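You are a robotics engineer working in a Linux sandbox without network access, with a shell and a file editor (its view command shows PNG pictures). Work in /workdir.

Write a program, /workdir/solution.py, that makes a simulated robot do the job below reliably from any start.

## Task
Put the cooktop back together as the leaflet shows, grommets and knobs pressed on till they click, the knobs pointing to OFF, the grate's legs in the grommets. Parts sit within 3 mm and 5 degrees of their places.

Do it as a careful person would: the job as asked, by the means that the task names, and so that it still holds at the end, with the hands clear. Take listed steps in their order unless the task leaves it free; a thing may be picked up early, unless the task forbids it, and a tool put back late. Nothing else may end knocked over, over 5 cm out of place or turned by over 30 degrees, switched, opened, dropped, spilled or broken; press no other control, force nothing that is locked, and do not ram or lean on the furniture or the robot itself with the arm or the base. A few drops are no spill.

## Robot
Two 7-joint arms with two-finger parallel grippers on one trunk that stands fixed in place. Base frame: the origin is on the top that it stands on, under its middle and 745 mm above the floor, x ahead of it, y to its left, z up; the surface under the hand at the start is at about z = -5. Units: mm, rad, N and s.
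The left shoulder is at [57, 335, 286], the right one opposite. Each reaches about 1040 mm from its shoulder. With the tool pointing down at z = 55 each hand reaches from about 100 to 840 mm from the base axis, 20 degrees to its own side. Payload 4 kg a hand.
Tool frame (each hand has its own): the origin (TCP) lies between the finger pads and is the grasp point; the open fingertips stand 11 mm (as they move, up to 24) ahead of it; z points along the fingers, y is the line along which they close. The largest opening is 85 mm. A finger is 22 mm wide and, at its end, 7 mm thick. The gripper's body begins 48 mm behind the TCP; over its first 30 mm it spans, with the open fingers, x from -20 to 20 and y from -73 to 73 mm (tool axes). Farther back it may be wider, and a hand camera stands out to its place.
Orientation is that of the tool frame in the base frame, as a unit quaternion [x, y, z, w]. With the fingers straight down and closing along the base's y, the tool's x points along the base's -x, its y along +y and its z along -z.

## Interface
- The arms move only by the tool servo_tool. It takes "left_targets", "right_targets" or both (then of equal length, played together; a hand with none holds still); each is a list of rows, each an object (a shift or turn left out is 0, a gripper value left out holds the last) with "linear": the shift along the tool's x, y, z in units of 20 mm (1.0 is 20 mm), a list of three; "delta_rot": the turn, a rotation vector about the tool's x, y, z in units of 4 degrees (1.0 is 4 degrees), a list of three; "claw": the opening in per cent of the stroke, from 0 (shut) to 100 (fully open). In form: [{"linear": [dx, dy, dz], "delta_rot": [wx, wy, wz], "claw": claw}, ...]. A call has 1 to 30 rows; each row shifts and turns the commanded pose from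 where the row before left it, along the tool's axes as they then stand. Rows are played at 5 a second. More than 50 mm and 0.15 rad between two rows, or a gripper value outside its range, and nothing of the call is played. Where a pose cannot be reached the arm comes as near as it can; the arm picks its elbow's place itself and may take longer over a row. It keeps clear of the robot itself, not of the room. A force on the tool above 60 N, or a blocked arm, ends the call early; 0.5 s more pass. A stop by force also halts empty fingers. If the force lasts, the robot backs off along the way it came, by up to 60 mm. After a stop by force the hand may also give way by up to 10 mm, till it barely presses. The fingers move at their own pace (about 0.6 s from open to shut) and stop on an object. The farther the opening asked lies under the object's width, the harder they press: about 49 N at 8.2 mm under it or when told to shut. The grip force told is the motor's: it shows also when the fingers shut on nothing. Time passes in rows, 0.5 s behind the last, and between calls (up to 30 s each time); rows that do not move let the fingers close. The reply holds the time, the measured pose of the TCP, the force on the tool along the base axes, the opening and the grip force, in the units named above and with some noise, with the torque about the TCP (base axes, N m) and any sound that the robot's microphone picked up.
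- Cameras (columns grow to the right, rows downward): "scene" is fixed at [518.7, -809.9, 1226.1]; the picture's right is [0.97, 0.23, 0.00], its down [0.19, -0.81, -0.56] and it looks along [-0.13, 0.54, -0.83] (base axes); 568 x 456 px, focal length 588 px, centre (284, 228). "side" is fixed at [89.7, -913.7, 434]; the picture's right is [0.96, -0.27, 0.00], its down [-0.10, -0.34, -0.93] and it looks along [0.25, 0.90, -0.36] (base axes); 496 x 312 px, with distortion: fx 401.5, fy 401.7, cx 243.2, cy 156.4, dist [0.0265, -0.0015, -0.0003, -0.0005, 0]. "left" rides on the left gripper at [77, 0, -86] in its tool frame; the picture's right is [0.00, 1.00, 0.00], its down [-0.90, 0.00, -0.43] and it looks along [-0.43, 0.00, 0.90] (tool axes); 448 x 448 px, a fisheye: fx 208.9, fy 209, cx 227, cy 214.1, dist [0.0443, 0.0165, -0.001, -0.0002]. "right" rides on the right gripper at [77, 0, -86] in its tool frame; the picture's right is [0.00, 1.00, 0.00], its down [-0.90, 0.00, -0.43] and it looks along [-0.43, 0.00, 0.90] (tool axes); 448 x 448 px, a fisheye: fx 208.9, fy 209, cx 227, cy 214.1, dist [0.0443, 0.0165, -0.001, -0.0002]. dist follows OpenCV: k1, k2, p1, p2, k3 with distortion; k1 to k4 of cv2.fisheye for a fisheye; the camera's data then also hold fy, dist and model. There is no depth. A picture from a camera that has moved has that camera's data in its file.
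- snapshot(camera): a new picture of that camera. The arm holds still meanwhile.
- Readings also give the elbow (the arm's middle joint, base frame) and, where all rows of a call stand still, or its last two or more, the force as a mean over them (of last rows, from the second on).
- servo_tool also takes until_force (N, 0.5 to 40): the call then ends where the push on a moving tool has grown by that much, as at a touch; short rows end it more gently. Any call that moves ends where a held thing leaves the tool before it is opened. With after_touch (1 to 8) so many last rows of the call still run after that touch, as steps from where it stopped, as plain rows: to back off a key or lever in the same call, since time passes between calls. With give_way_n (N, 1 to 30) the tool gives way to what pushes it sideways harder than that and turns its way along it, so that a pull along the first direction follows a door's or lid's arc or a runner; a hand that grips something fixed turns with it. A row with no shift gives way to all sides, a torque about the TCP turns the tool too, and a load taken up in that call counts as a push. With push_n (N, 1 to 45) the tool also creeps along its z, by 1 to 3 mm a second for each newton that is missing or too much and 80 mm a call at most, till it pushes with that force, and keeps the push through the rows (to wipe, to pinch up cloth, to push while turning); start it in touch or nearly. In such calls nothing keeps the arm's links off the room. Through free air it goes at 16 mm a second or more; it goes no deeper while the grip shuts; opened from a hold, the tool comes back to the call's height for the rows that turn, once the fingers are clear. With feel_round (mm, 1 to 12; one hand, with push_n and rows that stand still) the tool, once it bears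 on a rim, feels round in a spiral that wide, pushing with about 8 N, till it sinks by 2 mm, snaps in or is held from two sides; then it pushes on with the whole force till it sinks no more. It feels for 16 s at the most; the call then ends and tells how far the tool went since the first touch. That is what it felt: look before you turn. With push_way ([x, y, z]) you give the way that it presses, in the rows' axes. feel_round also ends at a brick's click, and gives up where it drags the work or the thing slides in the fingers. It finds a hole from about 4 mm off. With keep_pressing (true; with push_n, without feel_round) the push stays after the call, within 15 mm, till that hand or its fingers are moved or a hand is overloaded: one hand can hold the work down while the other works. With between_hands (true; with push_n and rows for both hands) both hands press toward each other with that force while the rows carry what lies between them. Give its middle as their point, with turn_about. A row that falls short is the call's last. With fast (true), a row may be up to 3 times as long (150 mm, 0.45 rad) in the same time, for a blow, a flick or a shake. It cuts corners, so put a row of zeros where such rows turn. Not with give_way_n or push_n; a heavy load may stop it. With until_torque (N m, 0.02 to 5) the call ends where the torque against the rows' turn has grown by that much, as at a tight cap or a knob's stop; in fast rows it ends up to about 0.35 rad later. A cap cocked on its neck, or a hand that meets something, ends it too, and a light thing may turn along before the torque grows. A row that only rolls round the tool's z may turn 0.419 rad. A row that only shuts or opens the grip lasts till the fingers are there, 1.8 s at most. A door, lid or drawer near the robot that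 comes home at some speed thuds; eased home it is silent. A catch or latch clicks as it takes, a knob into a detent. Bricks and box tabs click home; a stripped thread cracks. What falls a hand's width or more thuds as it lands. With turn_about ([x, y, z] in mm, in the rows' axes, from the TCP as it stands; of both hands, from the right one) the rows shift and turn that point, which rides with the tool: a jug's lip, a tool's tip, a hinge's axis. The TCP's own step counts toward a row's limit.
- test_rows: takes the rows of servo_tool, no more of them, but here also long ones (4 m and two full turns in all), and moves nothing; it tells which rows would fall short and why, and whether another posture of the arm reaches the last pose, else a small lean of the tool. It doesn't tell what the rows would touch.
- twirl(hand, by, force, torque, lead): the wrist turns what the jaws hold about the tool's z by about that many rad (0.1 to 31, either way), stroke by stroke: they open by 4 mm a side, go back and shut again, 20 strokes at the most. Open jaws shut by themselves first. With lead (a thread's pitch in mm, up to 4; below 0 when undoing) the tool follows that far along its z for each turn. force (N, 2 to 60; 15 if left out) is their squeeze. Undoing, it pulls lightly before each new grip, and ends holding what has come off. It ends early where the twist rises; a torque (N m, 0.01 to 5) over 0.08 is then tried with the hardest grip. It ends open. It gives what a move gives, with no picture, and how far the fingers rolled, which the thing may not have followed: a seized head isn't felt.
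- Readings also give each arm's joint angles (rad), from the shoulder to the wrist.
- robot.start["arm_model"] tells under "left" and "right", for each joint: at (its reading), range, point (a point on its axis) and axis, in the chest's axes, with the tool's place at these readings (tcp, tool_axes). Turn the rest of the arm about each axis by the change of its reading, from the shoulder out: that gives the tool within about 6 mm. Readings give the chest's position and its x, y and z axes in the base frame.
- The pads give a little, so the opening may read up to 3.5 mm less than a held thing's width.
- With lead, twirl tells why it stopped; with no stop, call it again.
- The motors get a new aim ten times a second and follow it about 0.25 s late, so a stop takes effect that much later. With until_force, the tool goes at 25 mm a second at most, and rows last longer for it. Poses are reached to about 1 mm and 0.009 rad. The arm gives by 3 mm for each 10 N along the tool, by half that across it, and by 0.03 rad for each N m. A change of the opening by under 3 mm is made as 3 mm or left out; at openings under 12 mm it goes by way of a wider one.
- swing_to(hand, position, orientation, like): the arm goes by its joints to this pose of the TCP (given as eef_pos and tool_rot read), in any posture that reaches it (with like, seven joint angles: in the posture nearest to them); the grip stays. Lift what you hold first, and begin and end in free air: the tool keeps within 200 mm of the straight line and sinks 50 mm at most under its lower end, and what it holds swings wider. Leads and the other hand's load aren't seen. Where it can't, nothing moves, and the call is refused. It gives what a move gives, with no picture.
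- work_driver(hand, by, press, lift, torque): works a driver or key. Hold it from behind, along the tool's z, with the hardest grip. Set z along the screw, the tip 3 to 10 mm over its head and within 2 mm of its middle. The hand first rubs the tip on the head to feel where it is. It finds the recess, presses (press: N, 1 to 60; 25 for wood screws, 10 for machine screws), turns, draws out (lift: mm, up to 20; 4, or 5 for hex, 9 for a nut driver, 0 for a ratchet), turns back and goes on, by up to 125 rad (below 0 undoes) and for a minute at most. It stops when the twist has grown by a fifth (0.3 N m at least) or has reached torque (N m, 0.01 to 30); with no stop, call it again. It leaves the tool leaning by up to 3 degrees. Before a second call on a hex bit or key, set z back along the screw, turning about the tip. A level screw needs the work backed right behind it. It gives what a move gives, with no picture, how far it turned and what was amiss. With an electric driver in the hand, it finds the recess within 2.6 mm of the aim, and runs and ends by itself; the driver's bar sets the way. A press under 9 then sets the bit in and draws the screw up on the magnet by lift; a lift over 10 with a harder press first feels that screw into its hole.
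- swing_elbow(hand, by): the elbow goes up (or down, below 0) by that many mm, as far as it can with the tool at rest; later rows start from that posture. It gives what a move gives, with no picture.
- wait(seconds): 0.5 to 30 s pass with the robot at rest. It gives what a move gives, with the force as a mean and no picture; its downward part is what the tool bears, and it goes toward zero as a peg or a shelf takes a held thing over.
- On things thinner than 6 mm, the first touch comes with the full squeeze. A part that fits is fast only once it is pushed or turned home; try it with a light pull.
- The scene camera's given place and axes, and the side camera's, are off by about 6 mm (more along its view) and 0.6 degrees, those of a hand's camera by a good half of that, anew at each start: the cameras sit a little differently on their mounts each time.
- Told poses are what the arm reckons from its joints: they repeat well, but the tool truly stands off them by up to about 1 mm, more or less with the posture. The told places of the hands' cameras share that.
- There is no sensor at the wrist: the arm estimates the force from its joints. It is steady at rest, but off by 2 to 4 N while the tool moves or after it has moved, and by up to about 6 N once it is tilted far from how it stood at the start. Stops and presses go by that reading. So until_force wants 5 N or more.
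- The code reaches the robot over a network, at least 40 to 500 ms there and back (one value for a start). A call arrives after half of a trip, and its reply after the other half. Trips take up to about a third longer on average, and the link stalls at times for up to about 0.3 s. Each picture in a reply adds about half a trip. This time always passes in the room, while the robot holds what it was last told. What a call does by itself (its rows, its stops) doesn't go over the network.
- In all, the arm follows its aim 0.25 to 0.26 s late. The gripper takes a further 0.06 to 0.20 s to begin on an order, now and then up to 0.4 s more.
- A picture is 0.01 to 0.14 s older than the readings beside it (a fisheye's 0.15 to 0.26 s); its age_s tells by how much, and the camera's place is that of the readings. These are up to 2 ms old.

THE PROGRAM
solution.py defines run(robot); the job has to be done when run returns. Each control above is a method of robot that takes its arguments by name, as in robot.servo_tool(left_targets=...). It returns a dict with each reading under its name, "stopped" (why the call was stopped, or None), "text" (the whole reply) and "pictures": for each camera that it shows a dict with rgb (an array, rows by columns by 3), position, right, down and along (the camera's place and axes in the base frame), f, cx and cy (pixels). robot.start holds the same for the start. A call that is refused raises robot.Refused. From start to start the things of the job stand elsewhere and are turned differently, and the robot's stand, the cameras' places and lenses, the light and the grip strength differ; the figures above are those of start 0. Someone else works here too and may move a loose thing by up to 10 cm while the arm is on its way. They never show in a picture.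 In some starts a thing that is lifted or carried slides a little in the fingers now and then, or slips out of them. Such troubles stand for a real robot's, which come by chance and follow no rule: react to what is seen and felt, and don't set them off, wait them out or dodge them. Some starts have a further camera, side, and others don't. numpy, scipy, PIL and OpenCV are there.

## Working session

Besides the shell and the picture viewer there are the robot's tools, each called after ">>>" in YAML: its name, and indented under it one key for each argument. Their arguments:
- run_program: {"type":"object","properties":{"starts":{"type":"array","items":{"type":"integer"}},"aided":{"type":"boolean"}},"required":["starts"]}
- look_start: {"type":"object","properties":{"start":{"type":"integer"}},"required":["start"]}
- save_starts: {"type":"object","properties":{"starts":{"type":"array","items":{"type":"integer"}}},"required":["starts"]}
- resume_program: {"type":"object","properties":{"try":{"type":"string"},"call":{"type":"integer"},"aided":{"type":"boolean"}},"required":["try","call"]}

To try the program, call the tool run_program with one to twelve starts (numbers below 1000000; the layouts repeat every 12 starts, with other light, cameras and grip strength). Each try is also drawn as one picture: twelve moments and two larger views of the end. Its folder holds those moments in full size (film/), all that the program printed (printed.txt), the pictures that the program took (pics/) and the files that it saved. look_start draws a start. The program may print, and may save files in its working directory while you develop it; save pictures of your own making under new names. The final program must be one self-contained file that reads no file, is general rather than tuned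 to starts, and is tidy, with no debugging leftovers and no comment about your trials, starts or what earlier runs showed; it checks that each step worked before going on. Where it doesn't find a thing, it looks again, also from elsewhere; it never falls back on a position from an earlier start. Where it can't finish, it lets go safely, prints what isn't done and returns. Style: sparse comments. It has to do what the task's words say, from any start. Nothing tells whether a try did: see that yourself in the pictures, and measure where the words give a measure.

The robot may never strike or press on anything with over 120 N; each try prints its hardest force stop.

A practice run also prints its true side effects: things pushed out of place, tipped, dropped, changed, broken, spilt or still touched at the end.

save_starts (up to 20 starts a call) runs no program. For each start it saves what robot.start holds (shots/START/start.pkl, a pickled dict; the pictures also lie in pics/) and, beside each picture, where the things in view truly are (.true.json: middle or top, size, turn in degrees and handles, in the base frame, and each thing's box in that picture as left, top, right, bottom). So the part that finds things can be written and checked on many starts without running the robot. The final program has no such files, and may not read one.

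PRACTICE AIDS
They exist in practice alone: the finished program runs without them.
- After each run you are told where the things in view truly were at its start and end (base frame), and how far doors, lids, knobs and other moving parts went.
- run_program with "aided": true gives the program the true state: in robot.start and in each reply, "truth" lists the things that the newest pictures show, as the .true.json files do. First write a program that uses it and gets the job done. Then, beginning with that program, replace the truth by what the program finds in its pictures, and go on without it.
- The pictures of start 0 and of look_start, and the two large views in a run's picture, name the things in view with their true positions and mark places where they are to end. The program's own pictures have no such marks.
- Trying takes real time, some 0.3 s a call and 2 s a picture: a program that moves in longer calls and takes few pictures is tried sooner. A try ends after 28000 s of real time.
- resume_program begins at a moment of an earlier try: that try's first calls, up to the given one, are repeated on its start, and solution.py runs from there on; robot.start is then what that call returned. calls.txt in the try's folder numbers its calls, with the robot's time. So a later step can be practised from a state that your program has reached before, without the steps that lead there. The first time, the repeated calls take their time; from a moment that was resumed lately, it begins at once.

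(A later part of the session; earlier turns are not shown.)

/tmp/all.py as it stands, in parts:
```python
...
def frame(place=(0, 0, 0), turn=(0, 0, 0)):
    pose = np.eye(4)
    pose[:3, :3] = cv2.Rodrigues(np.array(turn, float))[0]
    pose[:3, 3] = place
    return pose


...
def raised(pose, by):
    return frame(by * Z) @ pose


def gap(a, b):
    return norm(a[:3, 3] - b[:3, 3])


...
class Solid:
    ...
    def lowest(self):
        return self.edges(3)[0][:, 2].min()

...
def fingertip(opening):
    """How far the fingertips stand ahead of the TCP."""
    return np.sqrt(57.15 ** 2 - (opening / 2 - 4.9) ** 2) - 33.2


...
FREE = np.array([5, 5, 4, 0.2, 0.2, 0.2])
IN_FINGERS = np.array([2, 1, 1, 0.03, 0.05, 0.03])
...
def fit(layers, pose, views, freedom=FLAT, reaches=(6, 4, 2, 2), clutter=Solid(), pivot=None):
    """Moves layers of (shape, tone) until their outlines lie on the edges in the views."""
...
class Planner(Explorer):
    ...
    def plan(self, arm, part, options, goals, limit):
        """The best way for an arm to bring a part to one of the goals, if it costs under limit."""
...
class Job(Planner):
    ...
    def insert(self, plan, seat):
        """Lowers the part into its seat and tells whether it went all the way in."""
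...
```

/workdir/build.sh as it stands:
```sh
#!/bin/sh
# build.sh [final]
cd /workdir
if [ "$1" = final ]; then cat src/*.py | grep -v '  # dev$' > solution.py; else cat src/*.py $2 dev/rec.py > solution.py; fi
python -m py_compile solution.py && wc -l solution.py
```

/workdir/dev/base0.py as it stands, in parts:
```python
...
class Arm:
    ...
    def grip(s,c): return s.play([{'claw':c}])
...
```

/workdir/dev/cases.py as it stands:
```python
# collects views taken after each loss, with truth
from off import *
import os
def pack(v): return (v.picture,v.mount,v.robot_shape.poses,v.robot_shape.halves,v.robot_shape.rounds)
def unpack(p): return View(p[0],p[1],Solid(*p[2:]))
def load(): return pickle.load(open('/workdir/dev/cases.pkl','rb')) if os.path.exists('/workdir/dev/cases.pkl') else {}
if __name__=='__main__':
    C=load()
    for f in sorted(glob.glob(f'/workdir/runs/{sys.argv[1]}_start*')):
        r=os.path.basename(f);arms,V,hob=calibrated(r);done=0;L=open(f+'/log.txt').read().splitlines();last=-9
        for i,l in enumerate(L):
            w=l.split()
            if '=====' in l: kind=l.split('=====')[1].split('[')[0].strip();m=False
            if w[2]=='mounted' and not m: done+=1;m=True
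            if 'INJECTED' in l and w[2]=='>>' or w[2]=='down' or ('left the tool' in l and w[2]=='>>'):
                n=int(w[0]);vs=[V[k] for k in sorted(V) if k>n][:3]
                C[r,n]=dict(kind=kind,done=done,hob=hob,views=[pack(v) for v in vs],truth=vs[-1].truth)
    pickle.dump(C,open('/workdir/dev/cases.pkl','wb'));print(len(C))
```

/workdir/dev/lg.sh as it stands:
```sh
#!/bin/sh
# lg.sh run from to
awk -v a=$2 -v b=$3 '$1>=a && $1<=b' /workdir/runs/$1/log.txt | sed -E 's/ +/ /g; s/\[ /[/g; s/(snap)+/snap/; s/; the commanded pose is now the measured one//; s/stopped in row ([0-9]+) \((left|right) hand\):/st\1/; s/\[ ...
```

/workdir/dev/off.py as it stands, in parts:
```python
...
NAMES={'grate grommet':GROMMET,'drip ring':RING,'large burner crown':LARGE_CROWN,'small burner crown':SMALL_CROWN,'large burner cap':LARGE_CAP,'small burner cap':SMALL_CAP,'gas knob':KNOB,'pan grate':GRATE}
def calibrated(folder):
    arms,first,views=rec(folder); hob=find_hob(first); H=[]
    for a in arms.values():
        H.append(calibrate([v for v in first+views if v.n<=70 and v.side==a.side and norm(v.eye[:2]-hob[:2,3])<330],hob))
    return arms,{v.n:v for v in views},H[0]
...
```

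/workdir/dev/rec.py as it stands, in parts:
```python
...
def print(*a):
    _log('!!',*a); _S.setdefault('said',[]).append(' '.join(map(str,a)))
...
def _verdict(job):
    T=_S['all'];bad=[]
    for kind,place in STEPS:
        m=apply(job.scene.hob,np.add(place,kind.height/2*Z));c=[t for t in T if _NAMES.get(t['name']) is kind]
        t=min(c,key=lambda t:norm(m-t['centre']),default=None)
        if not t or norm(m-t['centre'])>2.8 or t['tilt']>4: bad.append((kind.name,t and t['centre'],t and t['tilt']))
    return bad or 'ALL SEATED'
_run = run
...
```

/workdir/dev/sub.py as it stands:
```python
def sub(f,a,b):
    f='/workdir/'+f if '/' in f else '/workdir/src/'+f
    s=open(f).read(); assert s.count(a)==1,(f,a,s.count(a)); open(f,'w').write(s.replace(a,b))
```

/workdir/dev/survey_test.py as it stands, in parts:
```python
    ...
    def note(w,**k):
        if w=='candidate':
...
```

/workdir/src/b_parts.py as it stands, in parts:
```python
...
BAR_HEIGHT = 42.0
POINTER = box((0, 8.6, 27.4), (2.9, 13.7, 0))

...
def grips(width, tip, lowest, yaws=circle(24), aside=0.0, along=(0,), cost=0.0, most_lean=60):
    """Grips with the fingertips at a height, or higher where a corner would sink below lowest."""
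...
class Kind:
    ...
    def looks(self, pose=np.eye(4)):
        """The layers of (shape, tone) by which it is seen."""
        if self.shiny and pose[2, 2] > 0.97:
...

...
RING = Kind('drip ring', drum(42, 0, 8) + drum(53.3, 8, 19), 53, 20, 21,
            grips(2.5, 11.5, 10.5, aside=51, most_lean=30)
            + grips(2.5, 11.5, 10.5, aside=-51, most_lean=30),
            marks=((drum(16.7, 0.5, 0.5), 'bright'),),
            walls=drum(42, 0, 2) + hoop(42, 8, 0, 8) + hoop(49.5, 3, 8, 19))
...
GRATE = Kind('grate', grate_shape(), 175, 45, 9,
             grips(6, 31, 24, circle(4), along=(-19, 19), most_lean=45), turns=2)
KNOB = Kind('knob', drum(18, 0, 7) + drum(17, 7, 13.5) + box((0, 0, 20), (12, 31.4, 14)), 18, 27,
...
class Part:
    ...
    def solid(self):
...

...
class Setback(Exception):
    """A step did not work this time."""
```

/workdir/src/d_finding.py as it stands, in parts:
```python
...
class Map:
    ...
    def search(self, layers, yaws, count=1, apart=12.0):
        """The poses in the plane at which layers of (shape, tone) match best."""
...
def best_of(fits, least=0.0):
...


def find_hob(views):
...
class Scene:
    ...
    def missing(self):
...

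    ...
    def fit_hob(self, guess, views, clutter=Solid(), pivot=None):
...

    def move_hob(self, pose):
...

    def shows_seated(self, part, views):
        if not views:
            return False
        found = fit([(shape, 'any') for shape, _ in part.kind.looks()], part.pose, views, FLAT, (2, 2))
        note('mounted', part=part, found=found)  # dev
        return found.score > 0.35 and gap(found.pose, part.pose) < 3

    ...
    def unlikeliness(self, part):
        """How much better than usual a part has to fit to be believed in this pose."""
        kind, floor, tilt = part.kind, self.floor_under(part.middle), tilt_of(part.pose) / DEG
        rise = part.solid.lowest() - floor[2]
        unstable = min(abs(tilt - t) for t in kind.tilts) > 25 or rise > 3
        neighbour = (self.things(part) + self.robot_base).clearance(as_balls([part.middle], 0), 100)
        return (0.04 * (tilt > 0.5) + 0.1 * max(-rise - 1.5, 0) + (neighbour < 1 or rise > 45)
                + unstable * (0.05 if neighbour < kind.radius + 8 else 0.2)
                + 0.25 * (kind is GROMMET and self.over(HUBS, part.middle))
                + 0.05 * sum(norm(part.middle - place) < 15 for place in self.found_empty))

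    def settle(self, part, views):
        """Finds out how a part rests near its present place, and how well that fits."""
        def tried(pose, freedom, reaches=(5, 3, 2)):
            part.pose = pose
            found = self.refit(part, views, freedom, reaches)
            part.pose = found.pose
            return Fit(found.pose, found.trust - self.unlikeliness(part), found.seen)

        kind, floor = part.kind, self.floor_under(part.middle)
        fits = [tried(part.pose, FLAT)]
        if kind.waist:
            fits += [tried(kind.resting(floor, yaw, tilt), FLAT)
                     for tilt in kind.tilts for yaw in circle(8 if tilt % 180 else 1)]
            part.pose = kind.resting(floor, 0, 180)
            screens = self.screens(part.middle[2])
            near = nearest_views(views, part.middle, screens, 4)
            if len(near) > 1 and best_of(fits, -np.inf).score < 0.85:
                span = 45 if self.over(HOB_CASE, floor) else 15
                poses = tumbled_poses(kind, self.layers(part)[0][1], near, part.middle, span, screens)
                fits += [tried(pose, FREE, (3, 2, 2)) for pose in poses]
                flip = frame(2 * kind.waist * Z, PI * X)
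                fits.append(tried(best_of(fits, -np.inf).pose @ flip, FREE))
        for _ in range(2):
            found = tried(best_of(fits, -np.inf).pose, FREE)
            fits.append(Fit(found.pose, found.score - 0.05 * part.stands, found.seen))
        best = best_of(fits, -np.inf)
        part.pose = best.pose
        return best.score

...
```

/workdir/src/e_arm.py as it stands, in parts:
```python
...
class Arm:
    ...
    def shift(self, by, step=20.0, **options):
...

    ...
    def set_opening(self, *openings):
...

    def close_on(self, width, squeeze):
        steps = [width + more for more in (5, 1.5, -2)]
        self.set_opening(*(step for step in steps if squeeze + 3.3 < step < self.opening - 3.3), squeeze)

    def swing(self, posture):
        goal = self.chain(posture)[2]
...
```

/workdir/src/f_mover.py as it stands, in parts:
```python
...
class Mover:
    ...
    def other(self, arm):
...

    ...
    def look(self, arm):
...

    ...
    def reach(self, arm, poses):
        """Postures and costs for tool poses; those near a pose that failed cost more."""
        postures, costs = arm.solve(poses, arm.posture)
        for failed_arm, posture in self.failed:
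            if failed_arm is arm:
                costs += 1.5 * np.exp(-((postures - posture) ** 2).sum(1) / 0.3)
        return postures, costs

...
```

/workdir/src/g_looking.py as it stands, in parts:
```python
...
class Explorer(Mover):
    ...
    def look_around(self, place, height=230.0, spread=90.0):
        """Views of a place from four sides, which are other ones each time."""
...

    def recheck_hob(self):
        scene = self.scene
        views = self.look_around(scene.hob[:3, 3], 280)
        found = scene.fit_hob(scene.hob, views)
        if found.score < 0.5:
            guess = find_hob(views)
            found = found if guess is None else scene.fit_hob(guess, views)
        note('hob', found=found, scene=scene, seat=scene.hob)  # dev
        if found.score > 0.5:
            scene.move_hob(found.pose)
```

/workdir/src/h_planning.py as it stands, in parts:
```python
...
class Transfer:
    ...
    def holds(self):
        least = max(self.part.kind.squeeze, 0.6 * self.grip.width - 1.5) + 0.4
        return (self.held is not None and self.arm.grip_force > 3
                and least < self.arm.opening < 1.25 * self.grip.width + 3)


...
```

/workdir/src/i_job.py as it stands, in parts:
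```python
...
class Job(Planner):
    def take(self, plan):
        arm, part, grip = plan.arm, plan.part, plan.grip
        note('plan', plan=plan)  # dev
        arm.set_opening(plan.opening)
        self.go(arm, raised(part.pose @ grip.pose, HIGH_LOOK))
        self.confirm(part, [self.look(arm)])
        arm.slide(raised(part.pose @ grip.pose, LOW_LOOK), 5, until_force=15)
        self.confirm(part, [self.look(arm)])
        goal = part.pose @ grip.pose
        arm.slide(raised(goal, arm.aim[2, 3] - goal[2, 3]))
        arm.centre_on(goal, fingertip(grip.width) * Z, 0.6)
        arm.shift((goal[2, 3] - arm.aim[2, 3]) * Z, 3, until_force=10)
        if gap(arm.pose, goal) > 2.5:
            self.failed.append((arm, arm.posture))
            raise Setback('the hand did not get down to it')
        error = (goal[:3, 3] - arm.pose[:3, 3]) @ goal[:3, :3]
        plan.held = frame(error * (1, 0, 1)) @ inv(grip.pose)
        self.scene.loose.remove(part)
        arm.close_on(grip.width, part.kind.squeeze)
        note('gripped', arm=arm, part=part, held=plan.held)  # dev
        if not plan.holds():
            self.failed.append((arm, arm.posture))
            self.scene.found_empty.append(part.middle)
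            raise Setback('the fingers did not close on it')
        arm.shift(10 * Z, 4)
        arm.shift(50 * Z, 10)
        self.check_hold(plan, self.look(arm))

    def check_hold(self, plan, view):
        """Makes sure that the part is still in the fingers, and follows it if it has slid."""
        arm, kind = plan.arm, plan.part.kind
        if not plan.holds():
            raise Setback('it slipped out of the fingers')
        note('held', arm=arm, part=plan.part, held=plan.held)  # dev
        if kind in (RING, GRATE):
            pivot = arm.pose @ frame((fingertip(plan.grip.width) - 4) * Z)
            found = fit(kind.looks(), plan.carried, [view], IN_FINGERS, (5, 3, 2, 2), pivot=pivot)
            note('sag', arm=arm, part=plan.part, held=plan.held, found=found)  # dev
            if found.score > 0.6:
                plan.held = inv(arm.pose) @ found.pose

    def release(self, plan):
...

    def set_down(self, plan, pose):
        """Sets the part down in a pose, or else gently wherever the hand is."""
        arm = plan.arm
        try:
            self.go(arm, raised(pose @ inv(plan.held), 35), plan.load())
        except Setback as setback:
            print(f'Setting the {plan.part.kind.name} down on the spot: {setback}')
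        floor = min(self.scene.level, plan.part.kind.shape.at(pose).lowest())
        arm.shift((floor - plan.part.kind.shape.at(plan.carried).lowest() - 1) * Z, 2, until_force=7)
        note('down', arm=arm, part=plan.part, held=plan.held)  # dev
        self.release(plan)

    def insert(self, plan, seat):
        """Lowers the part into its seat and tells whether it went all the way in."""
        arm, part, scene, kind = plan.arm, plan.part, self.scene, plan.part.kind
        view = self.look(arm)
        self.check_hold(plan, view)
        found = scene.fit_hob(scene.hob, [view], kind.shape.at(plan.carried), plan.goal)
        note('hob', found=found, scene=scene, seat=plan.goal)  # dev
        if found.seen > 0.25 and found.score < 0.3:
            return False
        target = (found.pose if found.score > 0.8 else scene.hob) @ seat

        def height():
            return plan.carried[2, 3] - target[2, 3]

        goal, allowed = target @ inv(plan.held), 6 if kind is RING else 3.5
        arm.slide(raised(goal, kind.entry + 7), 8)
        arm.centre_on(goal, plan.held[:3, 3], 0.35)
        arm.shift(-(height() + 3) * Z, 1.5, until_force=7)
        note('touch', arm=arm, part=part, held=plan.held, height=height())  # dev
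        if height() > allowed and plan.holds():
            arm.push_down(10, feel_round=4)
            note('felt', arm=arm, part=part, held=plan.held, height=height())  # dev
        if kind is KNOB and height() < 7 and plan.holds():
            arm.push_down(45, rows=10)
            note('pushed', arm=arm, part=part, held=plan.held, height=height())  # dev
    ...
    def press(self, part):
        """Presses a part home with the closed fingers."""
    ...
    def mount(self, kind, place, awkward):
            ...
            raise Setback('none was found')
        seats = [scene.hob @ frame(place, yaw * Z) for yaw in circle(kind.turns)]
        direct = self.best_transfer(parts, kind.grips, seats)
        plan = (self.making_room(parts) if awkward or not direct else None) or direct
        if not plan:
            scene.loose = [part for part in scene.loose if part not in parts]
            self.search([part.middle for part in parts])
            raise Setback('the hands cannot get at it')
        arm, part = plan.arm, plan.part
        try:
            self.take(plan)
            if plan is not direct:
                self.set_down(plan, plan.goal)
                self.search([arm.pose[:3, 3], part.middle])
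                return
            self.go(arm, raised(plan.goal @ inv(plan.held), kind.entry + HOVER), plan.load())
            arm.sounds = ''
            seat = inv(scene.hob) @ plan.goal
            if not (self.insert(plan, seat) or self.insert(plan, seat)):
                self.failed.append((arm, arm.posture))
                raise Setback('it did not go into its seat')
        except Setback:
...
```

```bash
cd /workdir && dev/lg.sh 019_start31 398 430 170; python - <<'E'
import sys; sys.path.insert(0,'dev')
from off import *
arms,V,hob=calibrated('019_start29')
ks=[k for k in sorted(V) if k>=525][:6]
print(ks,[t for t in V[ks[3]].truth if t['name']=='pan grate'])
cv2.imwrite('view/c.png',np.vstack([np.hstack([V[k].rgb for k in ks[i:i+3]]) for i in (0,3)])[...,::-1])
E
```

```text
 399 609 mounted fit 0.50/1.00 [0.6 -0.5 -0. ] [0. -0. 1.] true[0.4 -0.5 -0.3] tilt 0/0
 399 609 ===== grate [575. 552.2 20.8] left yaw -3 lean -0 -> yaw -96 lean -0 open 22 cost 0.9
 404 616 confirm fit 0.90/0.73 [0.1 -0.2 0. ]  true[-0.1 -0.1 0.2] tilt 0/0 yaw 0.2
 407 621 confirm fit 0.86/0.41 [0.3 0. 0. ]  true[-0.4 -0.1 0.2] tilt 0/0 yaw 0.2
 412 632 gripped w 5.6 g 5.0 F[3. -2.2 -1.1] true[1. -0.4 -0.4] tilt 0/0 yaw 0.4
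 416 636 held w 5.6 g 5.7 F[2.7 -0.8 -5.6] true[-5.9 0.4 3.2] tilt 22/0 yaw 0.4
 416 636 sag w 5.6 g 5.7 F[2.7 -0.8 -5.6] fit 0.39/0.35 [3.3 -1.1 -2.2] [2.4 -2.3 1. ] true[-5.9 0.4 3.2] tilt 22/0 yaw 0.4
 418 648 recover w 9.2 g 37.6 F[-0.3 10.7 -10.6] place=[404.6 210.3 145.7]
 422 663 down w 5.6 g 27.5 F[1.1 -1.8 0. ] true[11.2 0.4 1.6] tilt 0/0 yaw 0.4
[525, 533, 536, 539, 542, 545] [{'name': 'pan grate', 'centre': [373.0, 144.0, 41.0], 'size': [316.0, 151.0, 45.0], 'yaw': -85.0, 'tilt': 8, 'foot_top_z': [-4.0, 87.0]}][ WARN:0@2.992] global loadsave.cpp:1063 imwrite_ Unsupported depth image for selected encoder is fallbacked to CV_8U.
```

View /workdir/view/c.png

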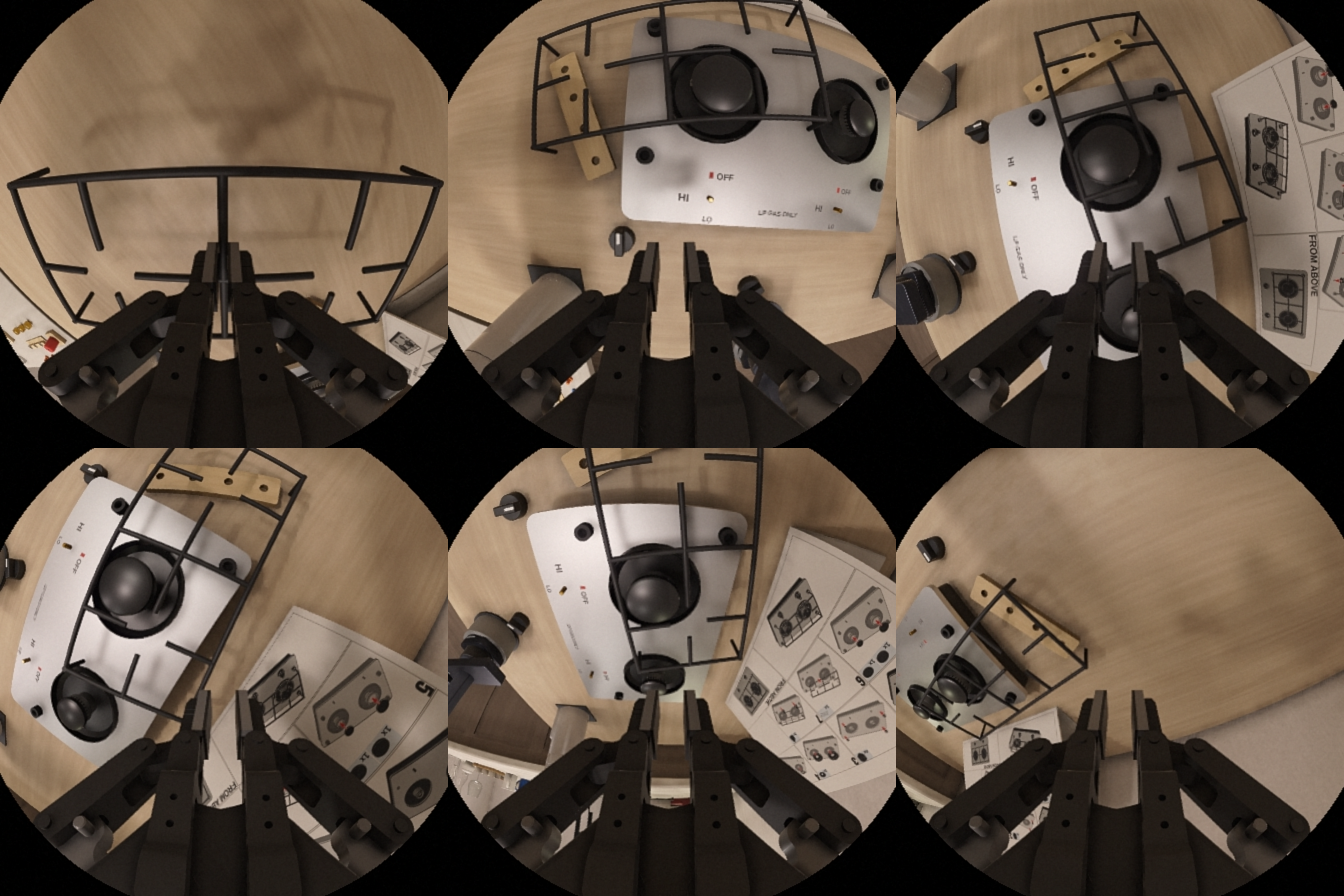

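```bash
cd /workdir && cat runs/019_*/log.txt | awk '$3=="gripped"{printf "%s/%s ", $5,int($7)}' ; echo; cat runs/019_*/log.txt | awk '$3=="sag" && $5>5' | sed -E 's/.*fit//; s/ +/ /g' | cut -c1-70 | tr '\n' '|'; cd dev && python - <<'E'
from sub import sub
sub('e_arm.py','''    def close_on(self, width, squeeze):
        steps = [width + more for more in (5, 1.5, -2)]
        self.set_opening(*(step for step in steps if squeeze + 3.3 < step < self.opening - 3.3), squeeze)
''','''    def close_on(self, width, squeeze):
        """Shuts the fingers, or closes them step by step on something soft."""
        steps = [width + more for more in (5, 1.5, -2) if squeeze]
        self.set_opening(*(step for step in steps if step < self.opening - 3.3), squeeze)
''')
sub('b_parts.py','grips(6, 31, 24,','grips(6, 28, 22,')
sub('i_job.py','''        self.check_hold(plan, self.look(arm))

''','''        if not self.check_hold(plan, self.look(arm)) and part.kind is GRATE:
            raise Setback('it shifted in the fingers')

''')
sub('i_job.py','''        """Makes sure that the part is still in the fingers, and follows it if it has slid."""''','''        """Makes sure that the part is still held, and tells whether the view shows just how."""''')
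sub('i_job.py','''        if kind in (RING, GRATE):
            pivot = arm.pose @ frame((fingertip(plan.grip.width) - 4) * Z)
            found = fit(kind.looks(), plan.carried, [view], IN_FINGERS, (5, 3, 2, 2), pivot=pivot)
            note('sag', arm=arm, part=plan.part, held=plan.held, found=found)  # dev
            if found.score > 0.6:
                plan.held = inv(arm.pose) @ found.pose
''','''        if kind not in (RING, GRATE):
            return False
        pivot = arm.pose @ frame((fingertip(plan.grip.width) - 4) * Z)
        found = best_of((fit(kind.looks(), raised(plan.carried, -slide), [view], IN_FINGERS,
                             (5, 3, 2, 2), pivot=pivot) for slide in (0, 4)), 0.6)
        note('sag', arm=arm, part=plan.part, held=plan.held, found=found)  # dev
        if found:
            plan.held = inv(arm.pose) @ found.pose
        return found is not None
''')
sub('i_job.py','''        self.release(plan)
        part.pose = plan.goal
        scene.loose.append(part)
        if kind.clicks and not arm.clicked:
            arm = self.press(part)
            if not arm.clicked:
                raise Setback('it did not click')
        scene.loose.remove(part)
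        arm.shift(40 * Z, 12)
        if not (scene.shows_seated(part, [self.look(arm)])
                or scene.shows_seated(part, self.look_around(part.middle))):
            self.search([part.middle])
            if kind not in scene.missing():
                raise Setback('it did not stay in its seat')
        scene.mounted.append(part)
''','''        self.release(plan)
        self.secure(arm, Part(kind, plan.goal))

    def secure(self, arm, part):
        """Presses a placed part home if it has to click, and checks that it sits in its seat."""
        scene, kind = self.scene, part.kind
        if kind.clicks and not arm.clicked:
            scene.loose.append(part)
            arm = self.press(part)
            if not arm.clicked:
                raise Setback('it did not click')
            scene.loose.remove(part)
        scene.mounted.append(part)
        arm.shift(40 * Z, 12)
        if scene.shows_seated(part, [self.look(arm)], 2):
            return
        views = self.recheck_hob()
        if not (kind.clicks or scene.shows_seated(part, views, 3)):
            scene.mounted.remove(part)
            self.search([part.middle])
            found = scene.loose[-1:] if kind not in scene.missing() else []
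            if any(other.kind is not kind or gap(other.pose, part.pose) > 3 for other in found):
                raise Setback('it did not stay in its seat')
            scene.loose = [other for other in scene.loose if other not in found]
            scene.mounted.append(part)
''')
sub('i_job.py','''        arm, part = plan.arm, plan.part
        try:
            self.take(plan)''','''        arm = plan.arm
        try:
            self.take(plan)''')
sub('i_job.py','self.search([arm.pose[:3, 3], part.middle])','self.search([arm.pose[:3, 3], plan.part.middle])')
sub('d_finding.py','def shows_seated(self, part, views):','def shows_seated(self, part, views, tolerance):')
sub('d_finding.py','gap(found.pose, part.pose) < 3','gap(found.pose, part.pose) < tolerance')
sub('g_looking.py','''        found = scene.fit_hob(scene.hob, views)
        if found.score < 0.5:
            guess = find_hob(views)
            found = found if guess is None else scene.fit_hob(guess, views)
        note('hob', found=found, scene=scene, seat=scene.hob)  # dev
        if found.score > 0.5:
            scene.move_hob(found.pose)
''','''        found = best_of((scene.fit_hob(guess, views) for guess in (scene.hob, find_hob(views))
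                         if views and guess is not None), 0.5)
        if found:
            note('hob', found=found, scene=scene, seat=scene.hob)  # dev
            scene.move_hob(found.pose)
        return views
''')
sub('g_looking.py','''    def recheck_hob(self):
''','''    def recheck_hob(self):
        """Follows the cooktop if it has been pushed, and returns the views taken of it."""
''')
sub('f_mover.py','''                costs += 1.5 * np.exp(-((postures - posture) ** 2).sum(1) / 0.3)
''','''                apart = (postures - posture) ** 2 / 0.3
                costs += 1.2 * np.exp(-apart.sum(1)) + 0.5 * np.exp(-apart[:, :4].sum(1))
''')
sub('d_finding.py','''        rise = part.solid.lowest() - floor[2]
''','''        if kind is GRATE:
            return 0.04 * (tilt > 0.5)
        rise = part.solid.lowest() - floor[2]
''')
sub('d_finding.py','''        for _ in range(2):
            found = tried(best_of''','''        if kind is GRATE and fits[0].score < 0.8:
            for moves in (GRATE_TIPPINGS, GRATE_LOOKALIKES):
                pose = best_of(fits, -np.inf).pose
                fits += [tried(pose @ move, FREE, (10, 6, 4, 2)) for move in moves]
        for _ in range(2):
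            found = tried(best_of''')
sub('b_parts.py','''POINTER = ''','''GRATE_TIPPINGS = [frame(BAR_HEIGHT * Z, (x, y, 0)) @ frame(-BAR_HEIGHT * Z)
                  for x, y in ((0.25, 0), (-0.25, 0), (0, 0.14), (0, -0.14))]
GRATE_LOOKALIKES = [frame((x, y, 0)) for x in (-77, 0, 77) for y in (-72.5, 0, 72.5)]
POINTER = ''')
sub('dev/cases.py',"[:3]","[:3 if r<'017' else 4]")
sub('dev/cases.py',"if w[2]=='mounted' and not m: done+=1;m=True","if w[2]=='mounted' and not m: done+=1;m=True\n            if 'did not stay' in l: done-=1")
E
python cases.py 019; time python case_test.py 019 | tail -1
```

```text
13.6/15 13.2/12 13.6/14 13.6/14 2.4/45 3.6/46 54.0/47 40.0/48 58.0/47 44.0/47 5.6/49 5.6/9 12.0/50 12.0/44 14.4/13 13.7/11 13.7/11 16.0/19 14.4/10 4.0/36 4.0/35 54.0/38 39.5/38 56.8/38 43.1/38 5.5/10 12.0/39 12.0/39 13.2/10 13.5/12 13.5/11 12.5/14 3.6/37 4.0/38 54.1/39 39.6/39 57.8/40 43.9/40 5.6/40 11.9/41 11.9/41 13.5/12 13.2/10 13.5/12 13.5/13 4.0/38 4.0/38 54.1/41 39.6/40 58.1/39 43.2/39 5.6/40 11.9/41 11.9/41 14.4/13 14.1/12 14.1/10 13.3/13 1.5/32 3.0/33 53.6/37 53.6/38 53.6/37 39.6/36 57.4/36 43.7/38 5.5/37 11.8/39 11.8/38 13.3/12 14.1/13 14.1/14 14.1/12 13.7/13 1.9/36 4.2/38 53.2/40 54.0/41 39.5/41 57.8/40 44.1/40 5.7/41 11.8/16 13.3/8 17.8/29 13.3/10 13.9/12 13.3/11 12.8/8 13.6/13 13.9/11 4.1/37 1.5/34 54.1/38 40.0/38 57.6/38 43.5/38 5.6/5 5.6/40 12.1/41 12.1/40 13.7/13 13.7/13 13.7/12 16.8/29 3.1/42 3.6/41 54.0/44 39.5/43 57.7/44 43.1/43 43.7/45 5.6/45 12.0/46 12.0/41 13.1/15 14.1/14 14.1/14 13.7/10 4.0/36 4.0/36 4.0/36 53.6/38 39.5/39 57.6/37 43.5/37 44.1/38 5.5/8 12.0/40 34.4/40 12.0/39 
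 0.86/0.37 [ 2.2 -0.1 2.2] [ 0.1 4.7 -0. ] true[2.2 1.2 3.7] tilt 5/0 | 0.75/0.37 [ 0.8 -0.2 1.1] [-0.1 2.1 0. ] true[-0.2 0.5 2.5] tilt 2/0 | 0.86/0.54 [ 0.2 0.1 -0.6] [ 0.1 -0.1 -0.1] true[ 0.2 0.1 -0.2] tilt 0| 0.86/0.55 [ 0.2 -0. -0. ] [0.2 0.5 0. ] true[ 0.5 -0.4 1.2] tilt 1/0 | 0.87/0.50 [ 0.2 0.8 -0.8] [-0.1 -0.1 0. ] true[ 0.4 0.6 -0.2] tilt 0/| 0.81/0.50 [-0.1 -0. 0. ] [ 0.2 0.2 -0.2] true[ 0.6 -0.9 0.4] tilt 0/0| 0.83/0.36 [ 0.1 -0.2 0.2] [0.1 0. 0. ] true[ 0.4 0.6 -1. ] tilt 0/0 y| 0.71/0.36 [ 0.1 0.2 -0.4] [ 0. -0. 0.1] true[ 0.5 0.8 -0.9] tilt 0/0 | 0.87/0.70 [-0.1 0.1 -0.3] [-0.5 -0.2 -0.2] true[ 0.4 -0.4 -0.7] tilt | 0.78/0.70 [ 0.4 0.2 -0.2] [0. 0. 0.1] true[-0.1 -0.2 -0.6] tilt 0/0 y| 0.37/0.54 [0. 0.1 2.8] [ 0.5 -2.6 -0.1] true[-0.8 -1. 9.5] tilt 0/0 y| 0.39/0.35 [ 3.3 -1.1 -2.2] [ 2.4 -2.3 1. ] true[-5.9 0.4 3.2] tilt 22| 0.90/0.49 [ 0. 0.4 -0.5] [-0.4 0. -0.1] true[ 0.7 0.3 -0. ] tilt 0/0 | 0.83/0.49 [1.2 0. 3.4] [0.1 4.3 0. ] true[ 1.3 -0. 3.8] tilt 4/0 yaw | 0.89/0.50 [-0.1 -0. -0.2] [ 0. 0.4 -0.1] true[ 0.8 -0.1 -0. ] tilt 0/| 0.85/0.50 [-0.1 0. 0.1] [-0. -0. -0.] true[ 0.5 0.1 -0.2] tilt 0/0 ya| 0.89/0.50 [-0. -0.4 0.4] [-0. 0.5 0.1] true[-0.5 0.2 -0.6] tilt 0/0 y| 0.85/0.51 [ 1. -0.4 1. ] [-0.1 1.6 0. ] true[ 0.3 -0.6 0.4] tilt 2/0 |Traceback (most recent call last):
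  File "/workdir/dev/cases.py", line 10, in <module>
    r=os.path.basename(f);arms,V,hob=calibrated(r);done=0;L=open(f+'/log.txt').read().splitlines();last=-9
                                     ~~~~~~~~~~^^^
  File "/workdir/dev/off.py", line 29, in calibrated
    H.append(calibrate([v for v in first+views if v.n<=70 and v.side==a.side and norm(v.eye[:2]-hob[:2,3])<330],hob))
                                                                                                ~~~^^^^^^
TypeError: 'NoneType' object is not subscriptable

real	0m0.463s
user	0m0.592s
sys	0m0.075s
```

```bash
cd /workdir/dev && python - <<'E'
from sub import sub
sub('i_job.py','''            found = scene.loose[-1:] if kind not in scene.missing() else []
            if any(other.kind is not kind or gap(other.pose, part.pose) > 3 for other in found):
                raise Setback('it did not stay in its seat')
            scene.loose = [other for other in scene.loose if other not in found]
''','''            scene.loose = [other for other in scene.loose if gap(other.pose, part.pose) > 3]
            if kind not in scene.missing():
                raise Setback('it did not stay in its seat')
''')
sub('h_planning.py','''        least = max(self.part.kind.squeeze, 0.6 * self.grip.width - 1.5) + 0.4
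        return (self.held is not None and self.arm.grip_force > 3
                and least < self.arm.opening < 1.25 * self.grip.width + 3)
''','''        squeeze, width = self.part.kind.squeeze, self.grip.width
        return (self.held is not None and self.arm.grip_force > (3 if squeeze else 15)
                and max(squeeze, 0.6 * width - 1.5) + 0.4 < self.arm.opening < 1.25 * width + 3)
''')
sub('dev/cases.py',"        r=os.path.basename(f);","        if os.path.getsize(f+'/log.txt')<1000: continue\n        r=os.path.basename(f);")
E
python cases.py 019; time python case_test.py 019 | tail -1; cd ..; dev/lg.sh 019_start34 512 560 160;  dev/lg.sh 019_start25 68 112 160
```

```text
47
[(0.9, [-413.0, 207.0, -32.0])]
 512 804 mounted fit 0.84/1.00 [0.2 -0.2 -0. ] [-0. -0. -0.5] true[-0.4 -0.4 -0.2] tilt 0/0 yaw -0.4
 512 804 ===== knob [602.5 393.6 6. ] left yaw -87 lean -15 -> yaw -120 lean -15 open 52 cost 1.6
 519 817 confirm fit 0.75/0.63 [-0.3 0.8 -0. ] [-0. -0. -0.6] true[-0.2 -0.4 -0. ] tilt 0/0 yaw 0.1
 522 821 confirm fit 0.91/0.36 [0.1 0.1 -0. ] [0. 0. 0.5] true[-0.3 -0.5 -0. ] tilt 0/0 yaw -0.4
 525 826 gripped w 34.4 g 40.6 F[0.2 3. 2.1] true[0.4 -0.6 -0.2] tilt 0/0 yaw 0.5
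 529 830 held w 34.4 g 39.6 F[0.4 0.6 1.1] true[0.4 -0.2 -0.2] tilt 0/0 yaw 0.5
 531 837 down w 34.4 g 40.1 F[0.8 1. 1.7] true[0.1 -0.5 -1. ] tilt 0/0 yaw -0.2
 545 854 candidate knob [540.5 539.7 6.2] tilt 0 0.89 TAKEN
 545 854 ===== knob [540.5 539.7 6.2] left yaw 180 lean 0 -> yaw -178 lean 0 open 28 cost 0.8
 549 860 confirm fit 0.91/1.00 [0.3 0.3 -0. ] [0. -0. 0.8] true[-0.8 0. -0.2] tilt 0/0 yaw 0.2
 552 865 confirm fit 0.89/0.99 [-0.5 0.1 -0. ] [0. 0. -0.6] true[-0.3 -0.1 -0.2] tilt 0/0 yaw 0.8
 556 870 gripped w 12.0 g 39.9 F[-0.7 1.6 1.8] true[-0.3 0.2 -0. ] tilt 0/0 yaw 0.0
 560 874 held w 12.0 g 40.4 F[-0.3 1.2 -2.2] true[-0.9 0.3 -0.3] tilt 0/0 yaw 0.0
 70 116 furniture [790. -575.] (array([526.8, 29.2]), '0.59') (array([433.7, 258.2]), '0.84')
 70 116 candidate grommet [552.8 332. 2.8] tilt 0 0.95 TAKEN
 70 116 candidate small cap [574.3 -298.8 0.8] tilt 0 0.95 TAKEN
 70 116 candidate large cap [302. -223.5 0.8] tilt 0 0.94 TAKEN
 70 116 candidate grommet [152.6 321.4 2.8] tilt 0 0.93 TAKEN
 70 116 candidate drip ring [260. -370.4 3.8] tilt 0 0.93 TAKEN
 70 116 candidate grommet [189.9 99.3 2.8] tilt 0 0.91 TAKEN
 70 116 candidate grate [390.5 500.1 16.3] tilt 0 0.90 TAKEN
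 70 116 candidate drip ring [428.5 -268.6 3.8] tilt 0 0.90 TAKEN
 70 116 candidate grommet [456.7 229. 2.8] tilt 0 0.89 TAKEN
 70 116 candidate knob [132.6 83.7 7.3] tilt 0 0.88 TAKEN
 70 116 candidate knob [485.9 125.1 7.3] tilt 0 0.85 TAKEN
 70 116 candidate small crown [527.5 -450.4 6.8] tilt 0 0.81 TAKEN
 70 116 candidate large crown [169.9 -80.6 6.8] tilt 0 0.67 TAKEN
 70 116 candidate large crown [560.4 -161.9 18.2] tilt 60 0.47 
 70 116 explored [2.8 0.1 -5.7 -2.2 -2.8 -1.2 -0.7 0.8] [2.3 0.3 -9.5 1. -3.1 1.4 -1.1 -0.3] [343.7 14.1 -6.2] []
 70 116 ===== grommet [552.8 332. 2.8] left yaw -60 lean 0 -> yaw -87 lean 0 open 34 cost 0.4
 74 152 confirm fit 0.96/1.00 [0.6 -0.5 0. ]  true[-0.3 -0.6 -0.8] tilt 0/0
 89 172 candidate grommet [468.4 331.1 2.2] tilt 93 0.87 TAKEN
 89 172 recover w 33.6 g 0.1 F[-2.3 0. 1.4] place=[503.7 212.8 163.2]
 90 175 !! Setback with the grommet: a grommet was no longer in its place.
 90 175 ===== grommet [189.9 99.3 2.8] left yaw 180 lean 0 -> yaw -147 lean 0 open 34 cost 0.4
 94 179 confirm fit 0.98/1.00 [0.3 -0.5 0. ]  true[-0.2 -0.8 -0.8] tilt 0/0
 97 184 confirm fit 0.92/1.00 [-0.3 -0.3 0. ]  true[0. -0.5 -0.8] tilt 0/0
 105 193 gripped w 14.4 g 13.1 F[-0.4 -0.7 0.6] true[-0.1 0.8 -0.1] tilt 0/0
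 109 197 held w 14.4 g 12.7 F[-0.1 -0.1 1.4] true[0.5 0.8 0.3] tilt 0/0multiprocessing.pool.RemoteTraceback: 
"""
Traceback (most recent call last):
  File "/workdir/dev/case_test.py", line 8, in one
    t=min([t for t in T if NAMES[t['name']] is K],key=lambda t:norm(mid[:2]-t['centre'][:2]))
ValueError: min() iterable argument is empty
"""

The above exception was the direct cause of the following exception:

Traceback (most recent call last):
  File "/workdir/dev/case_test.py", line 22, in <module>
    print(' | '.join(Pool(2).map(one,keys,1)))
                     ~~~~~~~~~~~^^^^^^^^^^^^
ValueError: min() iterable argument is empty

real	0m10.872s
user	0m19.210s
sys	0m0.247s
```

```bash
cd /workdir/dev && python - <<'E'
from sub import sub
sub('dev/case_test.py',"    t=min([","    if not any(NAMES[t['name']] is K for t in T): return '-'\n    t=min([")
E
time python case_test.py 019 | tail -1
```

```text
24/423 grate t0 -> t0 e1.3 s0.89 f0.00 1s | 25/210 grommet t56 -> t54 e0.9 s0.90 f0.00 1s | - | 28/304 large crown t0 -> t0 e0.5 s0.81 f0.00 4s | 29/199 grommet t56 -> t53 e2.2 s0.88 f0.00 1s | 29/354 large crown t0 -> t3 e1.7 s0.83 f0.00 4s | 29/527 grate t8 -> t8 e1.7 s0.82 f0.00 2s | 30/178 grommet t90 -> t89 e0.5 s0.91 f0.20 1s | 31/151 grommet t0 -> t0 e1.0 s0.95 f0.00 1s | 31/422 grate t0 -> t0 e0.6 s0.91 f0.00 1s | 31/501 knob t0 -> t0 e59.9 s0.00 f0.90 1s | 32/385 small cap t0 -> t0 e1.7 s0.94 f0.00 1s | 34/242 drip ring t0 -> t0 e1.1 s0.95 f0.00 0s | 34/397 small cap t0 -> t0 e1.2 s0.95 f0.00 1s | 34/531 knob t0 -> t0 e0.9 s0.90 f0.00 2s
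real	0m10.986s
user	0m19.867s
sys	0m0.300s
```

```bash
cd /workdir && sed -i 's/if r.get(.heard.) or (r.get(.stopped.) and/if r.get("heard") not in (None,"snap") or (r.get("stopped") and "it sank" not in r["stopped"] and/' dev/rec.py && python - <<'E'
import sys; sys.path.insert(0,'dev')
from sub import sub
sub('dev/rec.py',"    return bad or 'ALL SEATED'","    return bad[:2] or 'ALL SEATED'")
E
./build.sh
```

```text
1705 solution.py
```

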